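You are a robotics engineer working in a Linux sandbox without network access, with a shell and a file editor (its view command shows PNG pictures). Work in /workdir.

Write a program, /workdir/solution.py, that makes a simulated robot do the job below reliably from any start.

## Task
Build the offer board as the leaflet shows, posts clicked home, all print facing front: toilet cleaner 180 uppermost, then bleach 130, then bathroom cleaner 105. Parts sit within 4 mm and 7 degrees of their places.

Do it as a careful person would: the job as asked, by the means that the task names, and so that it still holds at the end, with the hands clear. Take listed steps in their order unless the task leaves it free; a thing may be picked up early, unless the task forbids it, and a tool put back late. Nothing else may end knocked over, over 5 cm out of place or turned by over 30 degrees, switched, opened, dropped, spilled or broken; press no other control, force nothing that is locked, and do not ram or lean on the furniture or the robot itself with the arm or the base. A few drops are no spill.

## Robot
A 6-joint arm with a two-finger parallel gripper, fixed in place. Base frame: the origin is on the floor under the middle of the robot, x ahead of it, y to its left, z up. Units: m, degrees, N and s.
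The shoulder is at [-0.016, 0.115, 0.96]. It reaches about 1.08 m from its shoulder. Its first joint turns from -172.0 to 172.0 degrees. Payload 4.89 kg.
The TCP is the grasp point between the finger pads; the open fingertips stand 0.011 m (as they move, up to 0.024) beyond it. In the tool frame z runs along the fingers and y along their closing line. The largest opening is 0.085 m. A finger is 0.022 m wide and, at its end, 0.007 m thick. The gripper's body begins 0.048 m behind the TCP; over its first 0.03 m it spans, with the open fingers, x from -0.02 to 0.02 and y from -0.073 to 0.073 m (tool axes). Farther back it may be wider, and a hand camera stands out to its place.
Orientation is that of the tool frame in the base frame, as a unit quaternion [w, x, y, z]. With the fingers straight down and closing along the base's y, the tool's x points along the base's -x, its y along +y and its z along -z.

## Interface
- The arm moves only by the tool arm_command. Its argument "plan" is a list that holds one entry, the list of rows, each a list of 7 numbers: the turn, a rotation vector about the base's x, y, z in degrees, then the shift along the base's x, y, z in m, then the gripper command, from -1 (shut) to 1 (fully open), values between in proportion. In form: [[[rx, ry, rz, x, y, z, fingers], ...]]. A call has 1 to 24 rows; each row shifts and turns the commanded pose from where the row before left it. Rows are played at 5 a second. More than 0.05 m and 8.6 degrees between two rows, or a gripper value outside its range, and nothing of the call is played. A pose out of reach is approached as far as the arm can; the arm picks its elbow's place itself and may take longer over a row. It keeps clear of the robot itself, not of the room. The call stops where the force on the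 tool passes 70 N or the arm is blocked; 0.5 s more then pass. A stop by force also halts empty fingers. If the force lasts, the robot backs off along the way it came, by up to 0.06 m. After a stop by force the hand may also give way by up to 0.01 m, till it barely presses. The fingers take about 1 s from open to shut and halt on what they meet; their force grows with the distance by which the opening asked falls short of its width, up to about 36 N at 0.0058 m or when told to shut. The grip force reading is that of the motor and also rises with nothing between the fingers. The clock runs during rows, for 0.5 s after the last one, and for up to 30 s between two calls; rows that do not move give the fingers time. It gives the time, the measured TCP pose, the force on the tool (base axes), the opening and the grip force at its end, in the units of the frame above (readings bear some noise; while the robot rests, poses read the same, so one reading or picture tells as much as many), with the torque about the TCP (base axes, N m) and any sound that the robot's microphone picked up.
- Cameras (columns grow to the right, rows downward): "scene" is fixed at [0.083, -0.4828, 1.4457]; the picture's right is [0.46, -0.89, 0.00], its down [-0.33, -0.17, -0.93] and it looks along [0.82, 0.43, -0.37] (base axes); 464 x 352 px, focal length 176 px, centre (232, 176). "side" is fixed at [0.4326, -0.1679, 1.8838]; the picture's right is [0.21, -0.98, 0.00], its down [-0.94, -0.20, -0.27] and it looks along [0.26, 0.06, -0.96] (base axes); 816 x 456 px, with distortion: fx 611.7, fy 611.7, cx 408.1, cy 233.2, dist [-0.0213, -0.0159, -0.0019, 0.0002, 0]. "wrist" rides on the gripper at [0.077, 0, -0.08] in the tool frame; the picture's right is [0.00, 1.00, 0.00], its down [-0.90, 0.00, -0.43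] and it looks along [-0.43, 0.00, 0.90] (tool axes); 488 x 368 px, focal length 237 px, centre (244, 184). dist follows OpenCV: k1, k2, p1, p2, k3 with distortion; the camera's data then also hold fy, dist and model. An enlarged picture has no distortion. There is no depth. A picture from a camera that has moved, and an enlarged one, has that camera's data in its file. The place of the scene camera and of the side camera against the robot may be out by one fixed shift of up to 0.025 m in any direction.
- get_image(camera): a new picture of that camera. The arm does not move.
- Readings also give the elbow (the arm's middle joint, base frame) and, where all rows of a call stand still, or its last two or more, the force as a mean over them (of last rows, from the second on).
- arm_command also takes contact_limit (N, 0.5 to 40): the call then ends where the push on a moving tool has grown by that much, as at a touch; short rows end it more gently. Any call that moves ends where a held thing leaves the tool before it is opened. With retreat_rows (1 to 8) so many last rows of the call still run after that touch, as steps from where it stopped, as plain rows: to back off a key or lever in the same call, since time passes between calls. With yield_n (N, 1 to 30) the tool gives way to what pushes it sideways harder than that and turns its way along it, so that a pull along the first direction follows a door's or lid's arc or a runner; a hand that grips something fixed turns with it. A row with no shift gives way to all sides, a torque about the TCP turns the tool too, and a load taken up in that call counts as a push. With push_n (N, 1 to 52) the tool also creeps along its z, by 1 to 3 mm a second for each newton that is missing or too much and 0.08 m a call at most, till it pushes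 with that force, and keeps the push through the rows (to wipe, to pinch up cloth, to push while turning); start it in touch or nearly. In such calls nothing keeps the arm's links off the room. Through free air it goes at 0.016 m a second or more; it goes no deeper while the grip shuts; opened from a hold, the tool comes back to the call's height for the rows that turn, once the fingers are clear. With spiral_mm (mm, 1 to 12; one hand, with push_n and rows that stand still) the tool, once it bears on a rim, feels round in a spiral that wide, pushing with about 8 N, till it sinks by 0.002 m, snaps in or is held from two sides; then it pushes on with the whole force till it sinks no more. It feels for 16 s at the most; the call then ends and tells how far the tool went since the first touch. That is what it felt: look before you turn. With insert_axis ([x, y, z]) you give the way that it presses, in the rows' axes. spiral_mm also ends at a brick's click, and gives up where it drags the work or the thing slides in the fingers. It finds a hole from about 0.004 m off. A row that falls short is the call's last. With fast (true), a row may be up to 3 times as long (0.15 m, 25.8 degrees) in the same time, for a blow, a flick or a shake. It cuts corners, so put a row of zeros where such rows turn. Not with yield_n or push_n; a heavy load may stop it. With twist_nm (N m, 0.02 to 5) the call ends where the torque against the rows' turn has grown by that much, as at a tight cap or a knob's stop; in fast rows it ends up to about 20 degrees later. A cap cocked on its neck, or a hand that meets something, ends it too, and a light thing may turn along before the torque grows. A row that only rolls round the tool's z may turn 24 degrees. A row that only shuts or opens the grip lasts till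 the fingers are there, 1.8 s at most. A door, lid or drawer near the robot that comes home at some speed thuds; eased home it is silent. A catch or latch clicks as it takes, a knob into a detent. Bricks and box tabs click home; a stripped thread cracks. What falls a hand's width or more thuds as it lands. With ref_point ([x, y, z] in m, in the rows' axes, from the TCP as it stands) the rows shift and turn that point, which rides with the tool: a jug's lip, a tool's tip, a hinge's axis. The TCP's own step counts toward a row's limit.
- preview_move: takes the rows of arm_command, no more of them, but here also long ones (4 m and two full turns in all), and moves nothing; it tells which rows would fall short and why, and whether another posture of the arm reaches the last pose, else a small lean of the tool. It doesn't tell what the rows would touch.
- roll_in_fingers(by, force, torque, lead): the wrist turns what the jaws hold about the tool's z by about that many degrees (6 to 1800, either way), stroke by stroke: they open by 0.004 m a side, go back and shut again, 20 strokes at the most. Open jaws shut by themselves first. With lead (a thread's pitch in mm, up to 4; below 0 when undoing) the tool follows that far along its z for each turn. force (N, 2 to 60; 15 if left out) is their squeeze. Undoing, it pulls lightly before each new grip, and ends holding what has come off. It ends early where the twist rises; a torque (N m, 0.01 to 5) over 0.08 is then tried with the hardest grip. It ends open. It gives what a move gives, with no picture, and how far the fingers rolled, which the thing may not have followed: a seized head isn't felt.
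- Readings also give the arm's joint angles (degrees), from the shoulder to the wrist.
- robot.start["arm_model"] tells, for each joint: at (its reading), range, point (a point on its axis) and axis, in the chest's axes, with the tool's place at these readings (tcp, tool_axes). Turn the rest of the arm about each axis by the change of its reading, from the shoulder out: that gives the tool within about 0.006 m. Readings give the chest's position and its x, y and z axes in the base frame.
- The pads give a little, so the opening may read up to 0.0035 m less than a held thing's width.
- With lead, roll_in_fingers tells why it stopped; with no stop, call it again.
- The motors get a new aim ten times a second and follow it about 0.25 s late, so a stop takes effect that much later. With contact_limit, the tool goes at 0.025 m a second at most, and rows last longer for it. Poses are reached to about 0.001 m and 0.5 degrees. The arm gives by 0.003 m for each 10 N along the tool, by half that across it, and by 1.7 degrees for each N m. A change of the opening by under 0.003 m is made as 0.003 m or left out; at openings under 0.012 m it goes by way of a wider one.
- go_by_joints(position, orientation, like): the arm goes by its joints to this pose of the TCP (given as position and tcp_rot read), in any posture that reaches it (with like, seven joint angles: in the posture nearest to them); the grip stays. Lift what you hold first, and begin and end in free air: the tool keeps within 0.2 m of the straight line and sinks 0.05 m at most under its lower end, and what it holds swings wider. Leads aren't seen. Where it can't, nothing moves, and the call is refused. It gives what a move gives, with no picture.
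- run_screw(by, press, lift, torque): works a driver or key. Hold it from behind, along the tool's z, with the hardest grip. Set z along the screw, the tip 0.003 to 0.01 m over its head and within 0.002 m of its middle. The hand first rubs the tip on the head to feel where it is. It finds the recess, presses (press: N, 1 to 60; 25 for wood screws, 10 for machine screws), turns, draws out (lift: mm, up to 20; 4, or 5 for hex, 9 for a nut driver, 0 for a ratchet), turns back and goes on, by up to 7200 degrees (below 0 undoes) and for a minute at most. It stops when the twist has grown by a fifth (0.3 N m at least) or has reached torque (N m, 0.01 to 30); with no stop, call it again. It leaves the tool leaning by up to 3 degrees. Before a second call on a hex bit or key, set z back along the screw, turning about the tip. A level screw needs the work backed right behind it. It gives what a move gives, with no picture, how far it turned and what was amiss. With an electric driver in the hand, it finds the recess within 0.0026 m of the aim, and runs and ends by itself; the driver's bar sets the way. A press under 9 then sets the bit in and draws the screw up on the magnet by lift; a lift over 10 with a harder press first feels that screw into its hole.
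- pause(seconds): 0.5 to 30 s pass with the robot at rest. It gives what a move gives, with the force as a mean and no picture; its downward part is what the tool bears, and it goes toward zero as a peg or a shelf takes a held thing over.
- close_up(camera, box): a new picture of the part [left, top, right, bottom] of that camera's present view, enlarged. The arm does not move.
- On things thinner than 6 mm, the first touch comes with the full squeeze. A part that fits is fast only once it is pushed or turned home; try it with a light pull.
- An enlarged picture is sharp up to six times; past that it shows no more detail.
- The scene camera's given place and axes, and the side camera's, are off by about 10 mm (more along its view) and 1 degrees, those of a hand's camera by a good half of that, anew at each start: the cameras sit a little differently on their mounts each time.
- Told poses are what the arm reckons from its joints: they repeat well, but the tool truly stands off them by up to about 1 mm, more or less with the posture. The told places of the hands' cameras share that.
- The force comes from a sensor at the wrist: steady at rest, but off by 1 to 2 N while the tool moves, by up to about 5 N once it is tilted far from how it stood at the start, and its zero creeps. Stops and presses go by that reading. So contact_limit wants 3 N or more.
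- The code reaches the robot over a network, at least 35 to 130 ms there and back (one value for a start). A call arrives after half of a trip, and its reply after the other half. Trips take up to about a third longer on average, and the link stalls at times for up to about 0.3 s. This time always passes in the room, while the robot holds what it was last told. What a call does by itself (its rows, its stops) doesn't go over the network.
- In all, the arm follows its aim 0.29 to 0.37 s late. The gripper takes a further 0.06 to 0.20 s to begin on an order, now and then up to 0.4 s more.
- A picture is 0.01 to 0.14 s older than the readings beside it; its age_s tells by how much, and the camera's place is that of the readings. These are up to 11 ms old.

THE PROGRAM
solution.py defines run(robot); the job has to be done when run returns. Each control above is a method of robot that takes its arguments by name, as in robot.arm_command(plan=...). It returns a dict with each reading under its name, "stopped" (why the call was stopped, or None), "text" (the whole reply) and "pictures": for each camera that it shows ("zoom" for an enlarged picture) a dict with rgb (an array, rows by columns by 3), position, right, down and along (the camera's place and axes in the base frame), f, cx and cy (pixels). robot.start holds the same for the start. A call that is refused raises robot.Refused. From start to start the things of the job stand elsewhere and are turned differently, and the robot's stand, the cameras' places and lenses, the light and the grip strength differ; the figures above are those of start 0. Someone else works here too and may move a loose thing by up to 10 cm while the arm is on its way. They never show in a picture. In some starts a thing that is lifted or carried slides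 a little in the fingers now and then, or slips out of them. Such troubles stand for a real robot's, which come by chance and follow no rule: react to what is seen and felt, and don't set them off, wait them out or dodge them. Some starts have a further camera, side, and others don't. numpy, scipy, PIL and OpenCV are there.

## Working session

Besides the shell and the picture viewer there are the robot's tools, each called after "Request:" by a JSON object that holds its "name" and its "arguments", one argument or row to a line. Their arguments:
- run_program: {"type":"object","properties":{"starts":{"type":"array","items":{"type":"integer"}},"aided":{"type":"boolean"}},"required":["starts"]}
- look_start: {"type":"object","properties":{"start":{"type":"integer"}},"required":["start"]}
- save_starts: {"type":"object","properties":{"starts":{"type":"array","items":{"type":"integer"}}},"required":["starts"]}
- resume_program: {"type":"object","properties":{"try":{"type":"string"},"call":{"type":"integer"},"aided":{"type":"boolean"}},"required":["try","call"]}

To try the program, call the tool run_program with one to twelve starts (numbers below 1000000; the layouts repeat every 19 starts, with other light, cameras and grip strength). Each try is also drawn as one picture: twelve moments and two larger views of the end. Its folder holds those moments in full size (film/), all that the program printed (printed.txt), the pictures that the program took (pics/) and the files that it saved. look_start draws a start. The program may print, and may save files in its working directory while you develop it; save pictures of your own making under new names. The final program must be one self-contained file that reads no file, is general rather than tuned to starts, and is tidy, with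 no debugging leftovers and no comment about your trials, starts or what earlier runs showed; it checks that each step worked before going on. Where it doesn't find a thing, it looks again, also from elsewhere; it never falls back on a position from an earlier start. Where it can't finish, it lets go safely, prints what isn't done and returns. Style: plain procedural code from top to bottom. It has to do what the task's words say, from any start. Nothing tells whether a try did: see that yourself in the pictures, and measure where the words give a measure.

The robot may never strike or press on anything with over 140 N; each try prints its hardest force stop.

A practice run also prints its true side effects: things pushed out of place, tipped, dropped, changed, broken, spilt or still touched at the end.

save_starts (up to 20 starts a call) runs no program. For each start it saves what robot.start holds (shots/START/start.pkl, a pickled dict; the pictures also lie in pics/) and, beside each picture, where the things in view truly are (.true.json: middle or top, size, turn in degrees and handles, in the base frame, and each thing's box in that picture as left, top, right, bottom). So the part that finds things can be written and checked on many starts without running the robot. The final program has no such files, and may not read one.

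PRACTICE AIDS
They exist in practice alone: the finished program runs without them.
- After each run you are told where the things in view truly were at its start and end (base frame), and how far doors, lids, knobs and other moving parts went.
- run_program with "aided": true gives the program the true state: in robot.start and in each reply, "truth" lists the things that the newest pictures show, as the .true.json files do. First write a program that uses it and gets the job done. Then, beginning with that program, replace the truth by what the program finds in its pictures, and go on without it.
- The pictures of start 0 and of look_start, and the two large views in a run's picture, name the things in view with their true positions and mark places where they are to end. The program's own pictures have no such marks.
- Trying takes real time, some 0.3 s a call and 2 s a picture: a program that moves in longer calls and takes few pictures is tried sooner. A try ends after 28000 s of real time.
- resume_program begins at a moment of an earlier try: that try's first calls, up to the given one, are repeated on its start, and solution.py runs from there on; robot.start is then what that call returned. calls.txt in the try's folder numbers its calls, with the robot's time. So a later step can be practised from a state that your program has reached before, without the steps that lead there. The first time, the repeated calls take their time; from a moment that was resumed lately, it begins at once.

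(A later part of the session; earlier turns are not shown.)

```bash
cd /workdir && cat src/30_arm.py src/35_route.py
```

```text
# ---------------------------------------------------------------- the arm and the hand

SHOULDER = np.array([0.06, 0.0, 0.96])
UPPER_ARM, FOREARM, WRIST_SIDE, WRIST_LINK, WRIST_TO_TCP = 0.425, 0.392, 0.134, 0.1, 0.242
JOINT_LOW = np.radians([-100, -45, 10, -20, 25, -170])
JOINT_HIGH = np.radians([100, 100, 155, 225, 155, 170])
FULL_OPENING = 0.085
UP = np.array([0.0, 0.0, 1.0])
DOWNWARD = turn(y=180)


def joints_for(tool):
    """The joint angles (rad, elbow up) that give this tool pose, or None if it is out of reach."""
    wrist = tool[:3, 3] - WRIST_TO_TCP * tool[:3, 2] - SHOULDER
    radius = np.hypot(wrist[0], wrist[1])
    if radius < 0.2:
        return None
    pan = np.arctan2(wrist[1], wrist[0]) - np.arcsin(WRIST_SIDE / radius)
    ahead, left = np.array([np.cos(pan), np.sin(pan), 0]), np.array([-np.sin(pan), np.cos(pan), 0])
    forward, sideways, upward = tool[:3, 2] @ ahead, tool[:3, 2] @ left, tool[2, 2]
    slope = np.arctan2(-forward, -upward)
    link = np.cos(slope) * ahead - np.sin(slope) * UP
    out, high = (wrist - WRIST_LINK * link) @ ahead, (wrist - WRIST_LINK * link)[2]
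    bend = (out ** 2 + high ** 2 - UPPER_ARM ** 2 - FOREARM ** 2) / (2 * UPPER_ARM * FOREARM)
    if abs(bend) > 1:
        return None
    elbow = np.arccos(bend)
    lift = np.arctan2(out, high) - np.arctan2(FOREARM * np.sin(elbow), UPPER_ARM + FOREARM * bend)
    roll = np.arctan2(tool[:3, 1] @ link, -tool[:3, 0] @ link)
    joints = np.array([pan, lift, elbow, lift + elbow - slope, np.arccos(sideways), roll])
    return joints if np.all(joints > JOINT_LOW) and np.all(joints < JOINT_HIGH) else None


def arm_frames(joints):
    """Frames at the elbow, at the forearm's end and at the wrist's middle, and the tool's pose."""
    pan, lift, elbow, wrist, swing, roll = np.degrees(joints)
    at_elbow = shift(*SHOULDER) @ turn(z=pan) @ turn(y=lift) @ shift(z=UPPER_ARM) @ turn(y=elbow)
    at_end = at_elbow @ shift(z=FOREARM) @ turn(y=-wrist)
    at_wrist = at_end @ shift(WRIST_LINK, WRIST_SIDE) @ turn(x=90 - swing)
    return at_elbow, at_end, at_wrist, at_wrist @ shift(z=-WRIST_TO_TCP) @ DOWNWARD @ turn(z=roll)


def fingertip(opening):
    """How far the fingertips stand beyond the TCP."""
    return np.sqrt(0.057 ** 2 - (opening / 2 - 0.0057) ** 2) - 0.033


def hand_boxes(opening):
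    """Fingers, linkage, body and camera of the hand in the tool frame; the two pads come first."""
    half, tip = opening / 2, fingertip(opening)
    links = [(0.011, 0.007, 0.038, 0.0), (0.008, 0.0132, 0.04, 0.007), (0.017, 0.017, 0.056, 0.036),
             (0.012, 0.032, 0.056, 0.040)]
    fingers = [box(-x, x, side * half, side * (half + y), tip - back, tip - front)
               for x, y, back, front in links for side in (-1, 1)]
    wide = 0.052 + half * 0.52
    return joined(*fingers, box(-0.02, 0.02, -wide, wide, -0.06, tip - 0.056),
                  box(-0.02, 0.02, -0.069, 0.069, -0.108, -0.052),
                  box(-0.04, 0.04, -0.021, 0.021, -0.2, -0.088), box(-0.021, 0.021, -0.04, 0.04, -0.2, -0.088),
                  box(-0.032, 0.032, -0.032, 0.032, -0.2, -0.088), box(-0.048, 0, -0.01, 0.01, -0.19, -0.17),
                  box(-0.064, -0.03, -0.02, 0.02, -0.135, -0.078),
                  box(0.062, 0.103, -0.019, 0.019, -0.128, -0.081), box(0.03, 0.07, -0.01, 0.01, -0.142, -0.11))


FOREARM_BOX = box(-0.04, 0.04, -0.033, 0.047, 0.0, FOREARM)
WRIST_BOXES = box(-0.042, 0.042, -0.055, 0.18, -0.042, 0.042), box(-0.11, 0.042, -0.042, 0.042, -0.06, 0.06)


def robot_boxes(tool, hand):
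    """The boxes of the hand and of the outer arm at a tool pose, or None if it is out of reach."""
    joints = joints_for(tool)
    if joints is None:
        return None
    at_elbow, at_end, at_wrist, _ = arm_frames(joints)
    return joined(placed(tool, hand), placed(at_elbow, FOREARM_BOX), placed(at_end, WRIST_BOXES[0]),
                  placed(at_wrist, WRIST_BOXES[1]))


def clearance(tools, hand, obstacles):
    """The least gap between the robot and the obstacles over these tool poses; -1 if out of reach."""
    sets = [robot_boxes(tool, hand) for tool in tools]
    return -1.0 if any(s is None for s in sets) else gap(joined(*sets), obstacles)


# ---------------------------------------------------------------- moving

def note(reply):
    """Keeps the readings of a reply."""
    w, x, y, z = reply["tcp_rot"]
    job.tool = shift(*reply["position"])
    job.tool[:3, :3] = Rotation.from_quat([x, y, z, w]).as_matrix()
    job.force = np.array(reply.get("mean force", reply["force"]))
    job.opening = reply["grip_width"]
    job.clicked |= any(word in reply["text"].partition("heard:")[2] for word in ("snap", "click"))
    if job.held and job.opening < 0.4 * job.move.grip.width:
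        part, job.held, job.aim = job.held, None, job.tool
        lose(part, job.tool @ job.in_hand)
        raise Setback("it slipped out of the fingers")


def play(tools, rest=0, **options):
    """Moves the commanded pose through these tool poses, a row each. False if it was stopped."""
    fingers = float(np.clip(2 * job.asked_opening / FULL_OPENING - 1, -1, 1))
    tools = [job.aim, *tools]
    tools += [tools[-1]] * rest
    for first in range(0, len(tools) - 1, 24):
        batch = tools[first:first + 25]
        rows = [[*turn_between(a, b).tolist(), *(b[:3, 3] - a[:3, 3]).tolist(), fingers]
                for a, b in zip(batch, batch[1:])]
        reply = job.robot.arm_command(plan=[rows], **options)
        note(reply)
        if reply["stopped"] or "out of reach" in reply["text"]:
            job.aim = job.tool
            if "on the row's line" in reply["text"]:
                way = [pose for a, b in zip(batch, batch[1:]) for pose in line(a, b, 0.0002)]
                job.aim = min(way, key=lambda pose: distance(pose, job.tool))
            return False
        job.aim = batch[-1]
    return True


def line(a, b, step=0.02):
    """Tool poses on the straight way from a (left out) to b."""
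    count = int(np.ceil(max(distance(a, b) / step, angle(a, b) / min(7.0, step * 500), 1) - 1e-6))
    rotation, poses = turn_between(a, b), []
    for share in np.arange(1, count + 1) / count:
        pose = turn(*rotation * share) @ a
        pose[:3, 3] = a[:3, 3] + share * (b[:3, 3] - a[:3, 3])
        poses.append(pose)
    return poses


def swing(a, b):
    """Tool poses from a (left out) to b with the joints turning evenly, starting and ending gently."""
    start, end = joints_for(a), joints_for(b)
    if start is None or end is None:
        return None
    count = int(max(distance(a, b) / 0.03, angle(a, b) / 5.5)) + 2
    while True:
        shares = np.linspace(0, 1, count + 1)[1:]
        shares -= 0.6 * np.sin(2 * np.pi * shares) / (2 * np.pi)
        poses = [arm_frames(start + share * (end - start))[3] for share in shares]
        if all(distance(p, q) < 0.048 and angle(p, q) < 8.4 for p, q in zip([a] + poses, poses)):
            return poses
        count += 1 + count // 8


def set_fingers(opening):
    job.asked_opening = opening
    play([], rest=3)


def lifted(tool, height):
    """The tool pose raised, and drawn back toward the robot if reach demands it."""
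    inward = np.r_[SHOULDER[:2] - tool[:2, 3], 0]
    for back in np.arange(0, 0.2, 0.02):
        pose = shift(*(inward / np.linalg.norm(inward) * back + height * UP)) @ tool
        if joints_for(pose) is not None:
            return pose
    return tool


def in_lane(tool, lane):
    """The tool pose drawn forward to a lane that runs along the front of the board."""
    behind = apply(inverse(job.tray), tool[:3, 3])[0] - lane
    return shift(*-max(behind, 0) * job.tray[:3, 0]) @ tool


def room_along(stops, hand, things, step):
    """The least gap to the things on straight ways between these tool poses."""
    return clearance([pose for a, b in zip(stops, stops[1:]) for pose in line(a, b, step)], hand, things)


def route(start, goal, hand, things):
    """Tool poses on the lowest way clear of the things: up, across and down. None if there is none."""
    tight = [np.clip(clearance([end], hand, things) - 0.001, 0.002, 0.012) for end in (start, goal)]
    for wanted, level in product((0.029, 0.012), np.arange(0.0, 0.42, 0.02)):
        top = min(start[2, 3], goal[2, 3]) + level
        first, last = [lifted(end, max(top - end[2, 3], 0)) for end in (start, goal)]
        if (clearance([first, last], hand, things) < wanted or room_along([start, first], hand, things, 0.005) < tight[0]
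                or room_along([last, goal], hand, things, 0.005) < tight[1]):
            continue
        for lane in (1.0, -0.11, -0.15) if job.held else (1.0,):
            stops = [first, in_lane(first, lane), in_lane(last, lane), last]
            legs = [[b] if np.allclose(a, b) else swing(a, b) for a, b in zip(stops, stops[1:])]
            if None in legs:
                continue
            across = sum(legs, [])
            if clearance(across, hand, things) >= wanted and room_along(across, hand, things, 0.015) >= 0.01:
                return line(start, first, 0.025) + across + line(last, goal, 0.025)
    return None


def carried_boxes():
    """The hand and what it holds, the latter also as low as it may slide."""
    hand = joined(hand_boxes(job.opening), hand_boxes(job.asked_opening)[:9])
    if job.held is None:
        return hand
    sunk = shift(*job.tool[2, :3] * -0.012) @ job.in_hand
    return joined(hand, placed(job.in_hand, job.held.shape.boxes), placed(sunk, job.held.shape.boxes))


def travel(goal):
    """Takes the hand through free air to the goal, feeling its way where it passes near things."""
    hand, things = carried_boxes(), obstacles()
    path = route(job.aim, goal, hand, things)
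    if path is None:
        raise Setback("there is no free way for the arm")
    near = [clearance([pose], hand, things) < 0.016 for pose in [job.aim] + path]
    steps = [(near[k] or near[k + 1], pose) for k, pose in enumerate(path)]
    for guarded, group in groupby(steps, key=lambda step: step[0]):
        if not play([pose for _, pose in group], rest=1, **({"contact_limit": 10} if guarded else {})):
            raise Setback("the arm was stopped on its way")
    if distance(job.aim, job.tool) > 0.0025 or angle(job.aim, job.tool) > 1:
        job.aim = job.tool
        feel_to(goal, 10)


def feel_to(goal, limit):
    """A straight move that must meet nothing before its end."""
    if not play(line(job.aim, goal, 0.005), rest=1, contact_limit=limit) and distance(job.tool, goal) > 0.003:
        raise Setback("the hand met something")


def drawn_back(tool, by):
    """The tool pose clear of a part that was let go: straight up if the fingers point down."""
    steep = tool[2, 2] < -0.8 and abs(tool[2, 1]) < 0.3
    return shift(z=by) @ tool if steep else tool @ shift(z=-by)


def get_clear(least):
    """Lifts what is held, or draws the empty hand back, at least so far and on into free air."""
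    hand, things = carried_boxes(), obstacles()
    ends = [shift(z=by) @ job.aim if job.held else drawn_back(job.aim, by) for by in np.arange(least, 0.27, 0.01)]
    feel_to(next((end for end in ends if clearance([end], hand, things) > 0.005), ends[0]), 25)


def viewpoint(target, yaw, slope, span, offset=12):
    """The tool pose whose camera sees the target from this far, along this heading and slope."""
    eye = apply(shift(*target) @ turn(z=yaw) @ turn(y=-slope), span * UP)
    axes = turn(z=yaw) @ turn(y=offset - slope) @ DOWNWARD
    return shift(*(eye - apply(axes, job.mount[:3, 3]))) @ axes
```

```bash
cd /workdir && cat src/40_fit.py src/45_calibrate.py src/50_find.py
```

```text
# ---------------------------------------------------------------- pictures and fitting shapes to them

def camera_pose(picture):
    pose = shift(*picture["position"])
    pose[:3, :3] = Rotation.from_matrix(np.c_[picture["right"], picture["down"], picture["along"]]).as_matrix()
    return pose


def as_view(picture):
    """A wrist picture with the tool pose and the finger opening at which it was taken."""
    rgb = np.asarray(picture["rgb"])
    tool = camera_pose(picture) @ inverse(job.told_mount)
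    tool[:3, 3] = job.tool[:3, 3]
    return SimpleNamespace(rgb=rgb, image=np.sqrt(rgb.astype(np.float32) * 255), f=picture["f"], tool=tool,
                           centre=np.array([picture["cx"] - 0.5, picture["cy"] - 0.5]), opening=job.opening)


def project(view, points, mount=None):
    """Pixels and depths of points."""
    local = apply(inverse(view.tool @ (job.mount if mount is None else mount)), points)
    return view.centre + view.f * local[..., :2] / np.maximum(local[..., 2:], 0.01), local[..., 2]


def eye_of(view):
    return (view.tool @ job.mount)[:3, 3]


def on_level(view, pixels, z):
    """Where the rays of these pixels meet a level plane."""
    flat = (np.asarray(pixels) - view.centre) / view.f
    rays = np.concatenate([flat, np.ones_like(flat[..., :1])], -1) @ (view.tool @ job.mount)[:3, :3].T
    return eye_of(view) + rays * (z - eye_of(view)[2]) / np.minimum(rays[..., 2:], -0.01)


def in_picture(view, pixels, border=0):
    return np.all((pixels >= border) & (pixels <= np.array(view.rgb.shape[1::-1]) - 1 - border), -1)


def snap(points=None, margin=0.01):
    """A wrist picture, enlarged to the part of it that holds the points."""
    height, width = job.lens.rgb.shape[:2]
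    size = np.array([width, height], float)
    low, span = np.zeros(2), size
    if points is not None:
        job.lens.tool = job.tool
        pixels, depths = project(job.lens, np.reshape(points, (-1, 3)))
        pad = job.lens.f * margin / np.maximum(depths, 0.05)[:, None]
        first, last = np.clip((pixels - pad).min(0), 0, size), np.clip((pixels + pad).max(0), 0, size)
        span = size * np.clip(((last - first) / size).max(), 1 / 6, 1)
        low = np.clip((first + last - span) / 2, 0, size - span)
    reply = job.robot.close_up(camera="wrist", box=[*low.tolist(), *(low + span).tolist()])
    return as_view(reply["pictures"]["zoom"])


def edge_points(model, pose, view, blockers):
    """Points (in the part's axes) on the edges that show, their picture normals and their weights."""
    depth = max(project(view, apply(pose, model.middle))[1], 0.08)
    ways = model.edges[:, 1] - model.edges[:, 0]
    counts = np.clip(np.linalg.norm(ways, axis=1) * view.f / depth / 7, 3, 150).astype(int)
    edge = np.repeat(np.arange(len(counts)), counts)
    shares = np.concatenate([(np.arange(n) + 1) / (n + 1) for n in counts])
    points = model.edges[edge, 0] + shares[:, None] * ways[edge]
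    world = apply(pose, points)
    pixels, depths = project(view, world)
    along = project(view, apply(pose, points + 1e-3 * ways[edge]))[0] - pixels
    length = np.linalg.norm(along, axis=1)
    keep = np.nonzero(in_picture(view, pixels, 5) & (depths > 0.03) & (length > 0.005))[0]
    solids = joined(placed(pose, model.boxes), blockers, placed(view.tool, hand_boxes(view.opening)[:-2]))
    keep = keep[~hidden(eye_of(view), world[keep], solids)]
    keep = keep[::1 + len(keep) // 450]
    normals = along[keep, ::-1] * (-1, 1) / length[keep, None]
    per_edge = np.bincount(edge[keep], minlength=len(counts))[edge[keep]]
    return points[keep], normals, per_edge ** -0.5


def colour_steps(view, pixels, normals, reach):
    """The offsets (px) and strengths (0 to 1) of the clearest colour steps along each normal."""
    offsets = np.arange(-reach - 3, reach + 4, dtype=np.float32)
    tangents = normals[:, ::-1] * (1, -1)
    profile = 0
    for side in (-2, -1, 0, 1, 2):
        grid = ((pixels + side * tangents)[:, None] + offsets[:, None] * normals[:, None]).astype(np.float32)
        profile = profile + cv2.remap(view.image, grid, None, cv2.INTER_LINEAR, borderMode=cv2.BORDER_REPLICATE) / 5
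    slope = np.linalg.norm(gaussian_filter1d(profile, 0.9, axis=1, order=1), axis=2)
    noise = max(np.percentile(slope, 25), 0.25)
    before, here, after = slope[:, 2:-4], slope[:, 3:-3], slope[:, 4:-2]
    peaks = np.where((here > before) & (here >= after), np.maximum(here - 2.5 * noise, 0), 0)
    places = offsets[3:-3] + 0.5 * (before - after) / np.minimum(before - 2 * here + after, -1e-6)
    best = np.argsort(-peaks, axis=1)[:, :7]
    peaks = np.take_along_axis(peaks, best, 1)
    return np.take_along_axis(places, best, 1), peaks / (peaks + 2.5 * noise + 0.5)


def fit_shape(model, pose, views, doubt, blockers=joined(), pivot=None):
    """Moves a shape till its edges lie on the colour steps of the views.

    doubt holds the expected errors of the pose: three shifts (mm) and three turns (degrees) about
    the pivot frame, by default level at the part's middle. The result has the pose, the share of
    the shown edges that found a step (support) and the matches for each view.
    """
    pivot = shift(*apply(pose, model.middle)) if pivot is None else pivot
    sigma = np.r_[np.array(doubt[:3]) / 1000, np.radians(doubt[3:])]
    held_at = inverse(pivot) @ pose
    random, state = np.random.default_rng(0), np.zeros(6)
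    result = SimpleNamespace(pose=pose, support=0.0, weight=0.0, evidence=0.0, matches=[])
    for breadth, tries in ((1.0, 400), (0.3, 60), (0.05, 1)):
        pose = nudged(pivot, state * sigma) @ held_at
        rows, sampled = [], []
        for view in views:
            points, normals, weights = edge_points(model, pose, view, blockers)
            if len(points) < 3:
                continue
            pixels, depths = project(view, apply(pose, points))
            moved = [apply(nudged(pivot, (state + 0.01 * e) * sigma) @ held_at, points) for e in np.eye(6)]
            slopes = ((project(view, np.array(moved))[0] - pixels) * normals).sum(2).T / 0.01
            spread = np.linalg.norm(slopes, axis=1) * breadth
            reach = int(np.clip(2.5 * np.percentile(spread, 90) + 4, 6, 60))
            blur = np.maximum(0.8, (0.00015 if len(views) > 1 else 0.00005) * view.f / depths)
            rows.append((slopes, weights, blur, spread, *colour_steps(view, pixels, normals, reach)))
            sampled.append((view, points, pixels, normals))
        if not rows:
            return result
        slopes, weights, blur, spread, places, strengths = map(np.concatenate, zip(*rows))
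        steps = random.normal(size=(tries, 6)) * breadth * np.linspace(0, 1.3, tries)[:, None]
        for k, loose in enumerate((0.3, 0.2, 0.12, 0.07, 0.04, 0.02, 0.01, 0, 0, 0)):
            width = blur + loose * spread
            misses = places - (steps @ slopes.T)[:, :, None]
            fits = strengths * np.exp(-0.5 * (misses / width[:, None]) ** 2)
            nearest = fits.argmax(2)[:, :, None]
            fits, misses = np.take_along_axis(fits, nearest, 2)[..., 0], np.take_along_axis(misses, nearest, 2)[..., 0]
            scores = fits @ weights - 0.5 * ((state + steps) ** 2).sum(1)
            order = np.argsort(-scores)[:max(1, len(steps) * 2 // 3) if k > 1 else None]
            steps, fits, misses = steps[order], fits[order], misses[order]
            pull = (fits * weights / width ** 2)[:, :, None] * slopes
            normal = pull.transpose(0, 2, 1) @ slopes + np.eye(6)
            steps = steps + np.linalg.solve(normal, ((pull * misses[:, :, None]).sum(1) - state - steps)[..., None])[..., 0]
        state = state + steps[0]
    result.pose = nudged(pivot, state * sigma) @ held_at
    result.support, result.weight = float(fits[0] @ weights / weights.sum()), float(weights.sum())
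    result.evidence = (result.support - 0.3) * result.weight
    found = misses[0] + slopes @ steps[0]
    for view, points, pixels, normals in sampled:
        count = len(points)
        good = fits[0, :count] > 0.3
        result.matches.append((view, points[good], (pixels + found[:count, None] * normals)[good], normals[good]))
        found, fits = found[count:], fits[:, count:]
    return result


def best_fit(model, seeds, views, doubt, blockers=joined()):
    """The best of the fits from several first guesses, fitted once more."""
    best = max((fit_shape(model, seed, views, doubt, blockers) for seed in seeds), key=lambda fit: fit.evidence)
    return fit_shape(model, best.pose, views, np.minimum(doubt, 2), blockers)


def calibrate(base, views):
    """Finds the base's pose and the camera's true seat on the hand from views on all sides."""
    told, start, state = job.told_mount, levelled(base), np.zeros(12)
    sigma = np.array([0.05] * 3 + [0.0001, 0.0001, 0.1] + [0.006] * 3 + [0.012] * 3)
    for doubt in ((8, 8, 8, 1, 1, 2), (2, 2, 2, 0.3, 0.3, 0.5), (0.7, 0.7, 0.7, 0.2, 0.2, 0.2)):
        fits = [fit_shape(SHAPES["base"], base, [view], doubt) for view in views]
        matches = [match for fit in fits for match in fit.matches]

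        def misses(state):
            pose, mount = nudged(start, state[:6]), nudged(told, state[6:])
            return np.concatenate([state / sigma] + [
                ((project(view, apply(pose, points), mount)[0] - pixels) * normals).sum(1)
                for view, points, pixels, normals in matches])

        state = least_squares(misses, state, loss="soft_l1", x_scale=sigma).x
        base, job.mount = nudged(start, state[:6]), nudged(told, state[6:])
    return base, float(np.median([fit.support for fit in fits]))


# ---------------------------------------------------------------- colours and print

WOOD = np.array([0.17, -0.27])
# The least edge support and colour contrast that prove a part whose colour is not a strong one.
PROOF = {"dark": (0.42, 0.3), "white": (0.35, 0.3), "grey": (0.48, -0.3)}


def colour_logs(view):
    """Pictures of the log ratios of red and of blue to green, and of the log brightness."""
    logs = np.log(cv2.GaussianBlur(view.rgb.astype(np.float32), (0, 0), 0.8) + 4)
    return logs[..., 0] - logs[..., 1], logs[..., 2] - logs[..., 1], logs.mean(2)


def likeness(view, colour):
    """How well each pixel suits a colour, from 0 to 1, judged against the wood of the tray."""
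    red, blue, light = colour_logs(view)
    red, blue = red - job.cast[0], blue - job.cast[1]
    wood = np.hypot(red - WOOD[0], blue - WOOD[1]) < 0.12
    light -= np.median(light[wood]) if wood.mean() > 0.05 else np.median(light)
    plain = (np.hypot(red, blue) < 0.27) & (blue > -0.2)
    scarlet = (red > 0.55) & (blue > -0.8 * red)
    suits = {"red": scarlet, "orange": (red > 0.3) & (blue < -0.36) & ~scarlet,
             "yellow": (blue < -0.45) & (np.abs(red + 0.07) < 0.23), "teal": (red < -0.3) & (np.abs(blue - 0.04) < 0.18),
             "blue": (blue > 0.25) & (red < 0), "dark": plain * np.clip(0.2 - 1.3 * light, 0, 1),
             "white": plain * (red > -0.06) * np.clip(1.2 + 1.5 * light, 0, 1) + scarlet,
             "grey": np.maximum(plain * (red > -0.06) * np.clip(1.5 + 2 * light, 0, 1), 0.4 * wood)}[colour]
    lettered = colour not in ("dark", "grey")
    return cv2.morphologyEx(suits.astype(np.float32), cv2.MORPH_CLOSE, np.ones((5, 5) if lettered else (3, 3)))


def sample(picture, pixels, outside=0.0):
    if not pixels.size:
        return np.zeros(pixels.shape[:-1])
    grid = np.reshape(pixels, (-1, pixels.shape[-2], 2)).astype(np.float32)
    return cv2.remap(picture, grid, None, cv2.INTER_LINEAR, borderValue=outside).reshape(pixels.shape[:-1])


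def print_field(part, pose, views):
    """The redness of the part's front, 2 px a mm, from the view that shows it best; None if none does."""
    half, low, high = PRINT_FIELDS[part.kind]
    y, z = np.meshgrid(np.arange(half, -half, -0.0005), np.arange(high, low, -0.0005))
    points = apply(pose, np.stack([np.full_like(y, -0.0024), y, z], -1))
    probes, best, field = points[::8, ::8].reshape(-1, 3), 0.0, None
    for view in views:
        way = eye_of(view) - probes.mean(0)
        facing = -way @ pose[:3, 0] / np.linalg.norm(way)
        screens = joined(solids(part), placed(view.tool, hand_boxes(view.opening)[:-2]))
        shown = in_picture(view, project(view, probes)[0]) & ~hidden(eye_of(view), probes, screens)
        detail = facing * view.f / np.linalg.norm(way)
        if facing > 0.25 and shown.mean() > 0.8 and detail > best:
            best, field = detail, sample(colour_logs(view)[0], project(view, points)[0])
    return field


def digit_match(field, digit):
    """How well the front of a tile shows this digit, the right way up."""
    pattern = cv2.GaussianBlur(cv2.resize(DIGITS[digit], None, fx=4, fy=4), (0, 0), 1.5)
    return float(cv2.matchTemplate(field, pattern, cv2.TM_CCOEFF_NORMED).max())


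def print_score(part, pose, views):
    """How well the print that shows, or a blank back, bears out this pose: above 0 if it does."""
    front, back = print_field(part, pose, views), print_field(part, pose @ turn(z=180), views)
    score = 0.0 if back is None else np.clip(0.2 - 4 * back.std(), -0.5, 0.1)
    if front is not None:
        score += np.clip(8 * front.std() - 0.4, -0.5, 0.3) + (digit_match(front, part.digit) - 0.5 if part.digit else 0)
    return score


# ---------------------------------------------------------------- finding a part in pictures

def silhouette(view, boxes):
    mask = np.zeros(view.rgb.shape[:2], np.uint8)
    for pixels in project(view, corners(boxes))[0]:
        cv2.fillConvexPoly(mask, cv2.convexHull(np.round(np.clip(pixels, -9000, 9000)).astype(np.int32)), 1)
    return cv2.dilate(mask, np.ones((3, 3))) > 0


def unexplained(part, view):
    """The likeness to the part's colour; middling where the hand or another part may hide it."""
    alike = [placed(other.pose, other.shape.boxes) for other in known_parts(part)
             if other.colour == part.colour or {other.colour, part.colour} == {"white", "red"}]
    ink = np.maximum(likeness(view, part.colour), 0.3 * silhouette(view, part_boxes(part, *ancestors(part))))
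    ink[silhouette(view, joined(placed(view.tool, hand_boxes(view.opening)[:9]), *alike))] = 0.3
    return ink.astype(np.float32)


def edge_maps(view, scale):
    """Eight small pictures of how near a sharp edge runs, one for each direction."""
    image = cv2.resize(view.image, None, fx=scale, fy=scale, interpolation=cv2.INTER_AREA)
    sharp = cv2.GaussianBlur(image, (0, 0), 0.7) - cv2.GaussianBlur(image, (0, 0), 2.5)
    down, right = np.gradient(sharp, axis=(0, 1))
    steps = np.array([np.linalg.norm(np.cos(a) * down - np.sin(a) * right, axis=2) for a in np.arange(8) * np.pi / 8])
    strength = np.maximum(steps.max(0) - 2 * np.median(steps), 0)
    maps = strength / (strength + 2.5) * (steps / (steps.max(0) + 1e-6)) ** 8
    return np.array([cv2.GaussianBlur(cv2.dilate(m.astype(np.float32), np.ones((2, 2))), (0, 0), 1) for m in maps])


def inner_points(model, count=40):
    random = np.random.default_rng(0)
    boxes = model.boxes[np.arange(count) % len(model.boxes)]
    spread = np.sin(random.uniform(-1.3, 1.3, (count, 3))) * boxes[:, :, 4]
    return boxes[:, :, 3] + np.einsum("nij,nj->ni", boxes[:, :, :3], spread)


def judge_for(part, views, inks, spot):
    """A quick function that rates many poses of the part near a spot by colour and edges."""
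    model, random = part.shape, np.random.default_rng(0)
    ways = model.edges[:, 1] - model.edges[:, 0]
    lengths = np.linalg.norm(ways, axis=1)
    edge = random.choice(len(ways), 90, p=lengths ** 0.7 / (lengths ** 0.7).sum())
    points = model.edges[edge, 0] + random.uniform(0.1, 0.9, (90, 1)) * ways[edge]
    points = np.c_[np.r_[points, points + 0.01 * ways[edge], inner_points(model)], np.ones(220)].T.astype(np.float32)
    sides = Rotation.random(200, random_state=0).apply(UP)
    shows = ~np.array([hidden(model.middle + 0.4 * side, points[:3, :90].T, model.boxes) for side in sides])
    scales = [min(1.0, np.linalg.norm(eye_of(view) - spot) / view.f / (0.0007 + model.size / 200)) for view in views]
    maps = [edge_maps(view, scale) for view, scale in zip(views, scales)]

    def judge(poses):
        total = 0.0
        for view, ink, scale, edges in zip(views, inks, scales, maps):
            local = (inverse(view.tool @ job.mount) @ poses)[:, :3].astype(np.float32) @ points
            u, v = (view.f * local[:, k] / np.maximum(local[:, 2], 0.01) + view.centre[k] for k in (0, 1))
            heading = np.arctan2(v[:, 90:180] - v[:, :90], u[:, 90:180] - u[:, :90])
            column, row = ((w[:, :90] + 0.5) * scale for w in (u, v))
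            seen = (column > 0) & (column < edges.shape[2]) & (row > 0) & (row < edges.shape[1])
            toward = np.einsum("nij,ni->nj", poses[:, :3, :3], eye_of(view) - poses[:, :3] @ np.r_[model.middle, 1])
            found = edges[np.round(heading * 8 / np.pi).astype(int) % 8, (row * seen).astype(int),
                          (column * seen).astype(int)]
            total += ((found - 0.2) * seen * shows[(toward @ sides.T).argmax(1)]).mean(1) * 2
            total += sample(ink, np.stack([u[:, 180:], v[:, 180:]], -1), 0.3).mean(1) - 0.3
        return total / len(views)

    return judge


def likely_spots(part, views, inks, near, reach):
    """Points over the table, within reach of near, where the part's colour shows in the views."""
    x, y = np.meshgrid(np.arange(-0.28, 0.17, 0.003), np.arange(-0.6, 0.6, 0.003), indexing="ij")
    points = apply(job.tray, np.stack([x, y, 0 * x], -1))
    points[..., 2] = level_at(points) + (0.004 if part.kind in ("tile", "star") else 0.012)
    pixels = [project(view, points)[0] for view in views]
    shown = sum(in_picture(view, p) for view, p in zip(views, pixels))
    share = sum(sample(ink * (ink > 0.35), p) for ink, p in zip(inks, pixels)) / np.maximum(shown, 1.5)
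    width = 2.5 + part.shape.size * 10
    share = cv2.GaussianBlur(share, (0, 0), width) - 0.7 * cv2.GaussianBlur(share, (0, 0), 3 * width)
    share[np.linalg.norm(points[..., :2] - near[:2], axis=2) > reach] = 0
    spots = []
    while share.max() > 0.08 and len(spots) < 5:
        spots.append(points[np.unravel_index(share.argmax(), share.shape)].copy())
        share[np.linalg.norm(points[..., :2] - spots[-1][:2], axis=2) < min(0.6 * part.shape.size, 0.06)] = 0
    return spots


def with_middles(model, rotations, middles):
    poses = np.tile(np.eye(4), (len(middles), 1, 1))
    poses[:, :3, :3], poses[:, :3, 3] = rotations, middles - rotations @ model.middle
    return poses


def laid_down(model, poses):
    """The poses raised or lowered till the shape touches the floor."""
    points = np.r_[corners(model.boxes).reshape(-1, 3), inner_points(model, 20)] @ poses[:, :3, :3].transpose(0, 2, 1)
    points += poses[:, None, :3, 3]
    poses = poses.copy()
    poses[:, 2, 3] += (level_at(points) - points[..., 2]).max(1)
    return poses


def resting(part, pose):
    """The pose set exactly flat on the floor, if it is nearly so."""
    axes = np.r_[pose[:3, :3].T, -pose[:3, :3].T]
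    tilt = np.cross(axes[axes[:, 2].argmax()], UP)
    level = with_middles(part.shape, (turn(*np.degrees(tilt)) @ pose)[None, :3, :3], middle_of(part, pose)[None])
    flat = laid_down(part.shape, level)[0]
    return flat if np.abs(points_of(part, flat) - points_of(part, pose))[:, 2].max() < 0.002 else pose


def scattered(model, rest, spot, flat, random, count=1200):
    """Random poses of a shape that lies on one side near a spot, flat or tilted."""
    tilts = random.normal(size=(count, 3)) * (0 if flat else (min(14, 0.7 / model.size), 14, 0))
    yaws = Rotation.from_rotvec(random.uniform(0, 2 * np.pi, (count, 1)) * UP)
    rotations = (yaws * Rotation.from_rotvec(tilts, degrees=True)).as_matrix() @ rest[:3, :3]
    off_middle = np.einsum("nij,nj->ni", rotations, random.normal(size=(count, 3)) * model.boxes[0, :, 4] * 0.3)
    return laid_down(model, with_middles(model, rotations, spot + off_middle + random.normal(size=(count, 3)) * 0.004))


def climb(model, poses, judge, flat, random):
    """Improves the best of the poses by random steps; flat ones only slide and spin on the floor."""
    stride = 0.003 + model.size / 50
    swivel = np.minimum(stride / np.maximum(model.boxes[0, [1, 2, 0], 4], model.boxes[0, [2, 0, 1], 4]), 0.25)
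    poses = poses[np.argsort(-judge(poses))[:14]]
    for breadth in np.geomspace(1, 0.15, 7 if flat else 11):
        steps = random.normal(size=(len(poses) * 24, 6)) * (random.random((len(poses) * 24, 6)) < 0.6) * breadth
        steps[::24] = 0
        parents = np.repeat(poses, 24, 0)
        turns = steps[:, 5:] * swivel.min() * parents[:, 2, :3] if flat else steps[:, 3:] * swivel
        tried = with_middles(model, parents[:, :3, :3] @ Rotation.from_rotvec(turns).as_matrix(),
                             parents[:, :3] @ np.r_[model.middle, 1] + stride * steps[:, :3])
        tried = laid_down(model, tried) if flat else tried
        ratings = judge(tried).reshape(len(poses), 24)
        order = np.argsort(-ratings.max(1))[:max(4, len(poses) * 5 // 6)]
        poses = tried[order * 24 + ratings.argmax(1)[order]]
    return list(zip(ratings.max(1)[order], poses))


def colour_contrast(part, pose, views, inks):
    """How much better the part's colour suits the pixels inside its outline than those round it."""
    points, inside, around = apply(pose, inner_points(part.shape, 120)), [], []
    for view, ink in zip(views, inks):
        pixels = project(view, points)[0]
        screens = joined(solids(part), placed(view.tool, hand_boxes(view.opening)[:-2]))
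        shown = in_picture(view, pixels) & ~hidden(eye_of(view), points, screens)
        if shown.sum() > 10:
            covered = silhouette(view, placed(pose, part.shape.boxes))
            width = 1 + 2 * int(np.clip(0.005 * view.f / distance(view.tool @ job.mount, pose), 3, 12))
            rim = (cv2.dilate(covered.astype(np.uint8), np.ones((width, width))) > 0) & ~covered
            inside += list(sample(ink, pixels[shown]))
            around += [ink[rim].mean() if rim.any() else 0.0] * shown.sum()
    return float(np.mean(inside) - np.mean(around)) if inside else 0.0


def rated_fit(part, pose, views, inks, doubt, pivot=None):
    """A fit of the part, with a score for its edges and its colour, and whether both bear it out."""
    fit = fit_shape(part.shape, pose, views, doubt, solids(part), pivot)
    fit.contrast = colour_contrast(part, fit.pose, views, inks)
    fit.score = fit.weight * (fit.support - 0.2) * (1.0 if part.colour == "grey" else max(fit.contrast, 0.01))
    fit.score *= 1.2 if resting(part, fit.pose) is not fit.pose else 1.0
    support, contrast = PROOF.get(part.colour, (0.27, 0.45))
    apart = gap(placed(fit.pose, part.shape.boxes), part_boxes(part, *ancestors(part))) > -0.006
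    refuted = any(np.linalg.norm(middle_of(part, fit.pose) - point) < 0.015 for point in job.refuted)
    fit.good = fit.support > support and fit.contrast > contrast and apart and not refuted
    return fit


def guesses(part, views, inks, near, reach):
    """A few different poses that the part may have within reach of a point, flat ones and tilted ones."""
    model, random, rated = part.shape, job.random, {True: [], False: []}
    for spot in likely_spots(part, views, inks, near, reach):
        shown = [k for k, view in enumerate(views) if in_picture(view, project(view, spot)[0], 4)]
        if len(shown) > 1:
            judge = judge_for(part, [views[k] for k in shown], [inks[k] for k in shown], spot)
            for rest, flat in product(RESTS[part.kind], rated):
                rated[flat] += climb(model, scattered(model, rest, spot, flat, random), judge, flat, random)
    poses = []
    for flat, limit in ((True, 4), (False, 8)):
        for _, pose in sorted(rated[flat], key=lambda found: -found[0]):
            apart = [np.linalg.norm(points_of(part, pose)[:, None] - points_of(part, other), axis=2) for other in poses]
            if len(poses) < limit and all(lengths.min(1).max() > 0.004 for lengths in apart):
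                poses.append(pose)
    return poses


def free_holders(part):
    """The seats in the tray's holders for this kind of part that no other part takes up."""
    seats = [job.tray @ seat for seat in HOLDERS[part.kind]]
    return [seat for seat in seats if gap(placed(seat, part.shape.boxes), part_boxes(part)) > 0.001]


def right_way_round(part, fit, views, inks):
    """Of the poses with the same outline, the one that the print or the finer edges bear out."""
    centre = shift(*part.shape.middle)
    poses = [fit.pose] + [fit.pose @ centre @ flip @ inverse(centre) for flip in LOOKALIKES[part.kind]]
    if part.kind in PRINT_FIELDS:
        fit.pose = max(poses, key=lambda pose: print_score(part, pose, views))
        return fit
    fits = [rated_fit(part, pose, views, inks, (1, 1, 1, 1, 1, 1)) for pose in poses]
    return max(fits, key=lambda fit: fit.score * (1 + 0.1 * fit.pose[2, 2]))


def shows_other_digit(part, pose, views):
    field = print_field(part, pose, views) if part.digit else None
    return field is not None and max(digit_match(field, d) for d in DIGITS) > max(digit_match(field, part.digit), 0.55)


def find(part, views, near, reach, expected, trust):
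    """The part's pose within reach of a point, or None. An expected pose with trusty support will do."""
    inks = [unexplained(part, view) for view in views]
    fits = []
    for pose in expected:
        if not shows_other_digit(part, pose, views):
            fits.append(rated_fit(part, pose, views, inks, (2, 2, 1, 1, 2, 2)))
            if fits[-1].good and fits[-1].support > trust:
                break
    else:
        fits += [rated_fit(part, pose, views, inks, (2, 2, 2, 4, 4, 4)) for pose in guesses(part, views, inks, near, reach)]
    trace("find", part.name, [f"{f.support:.2f}/{f.contrast:.2f}/{f.score:.0f}" for f in fits])
    for fit in sorted((fit for fit in fits if fit.good), key=lambda fit: -fit.score):
        pose = right_way_round(part, fit, views, inks).pose
        if not shows_other_digit(part, pose, views):
            return resting(part, pose)
    return None
```

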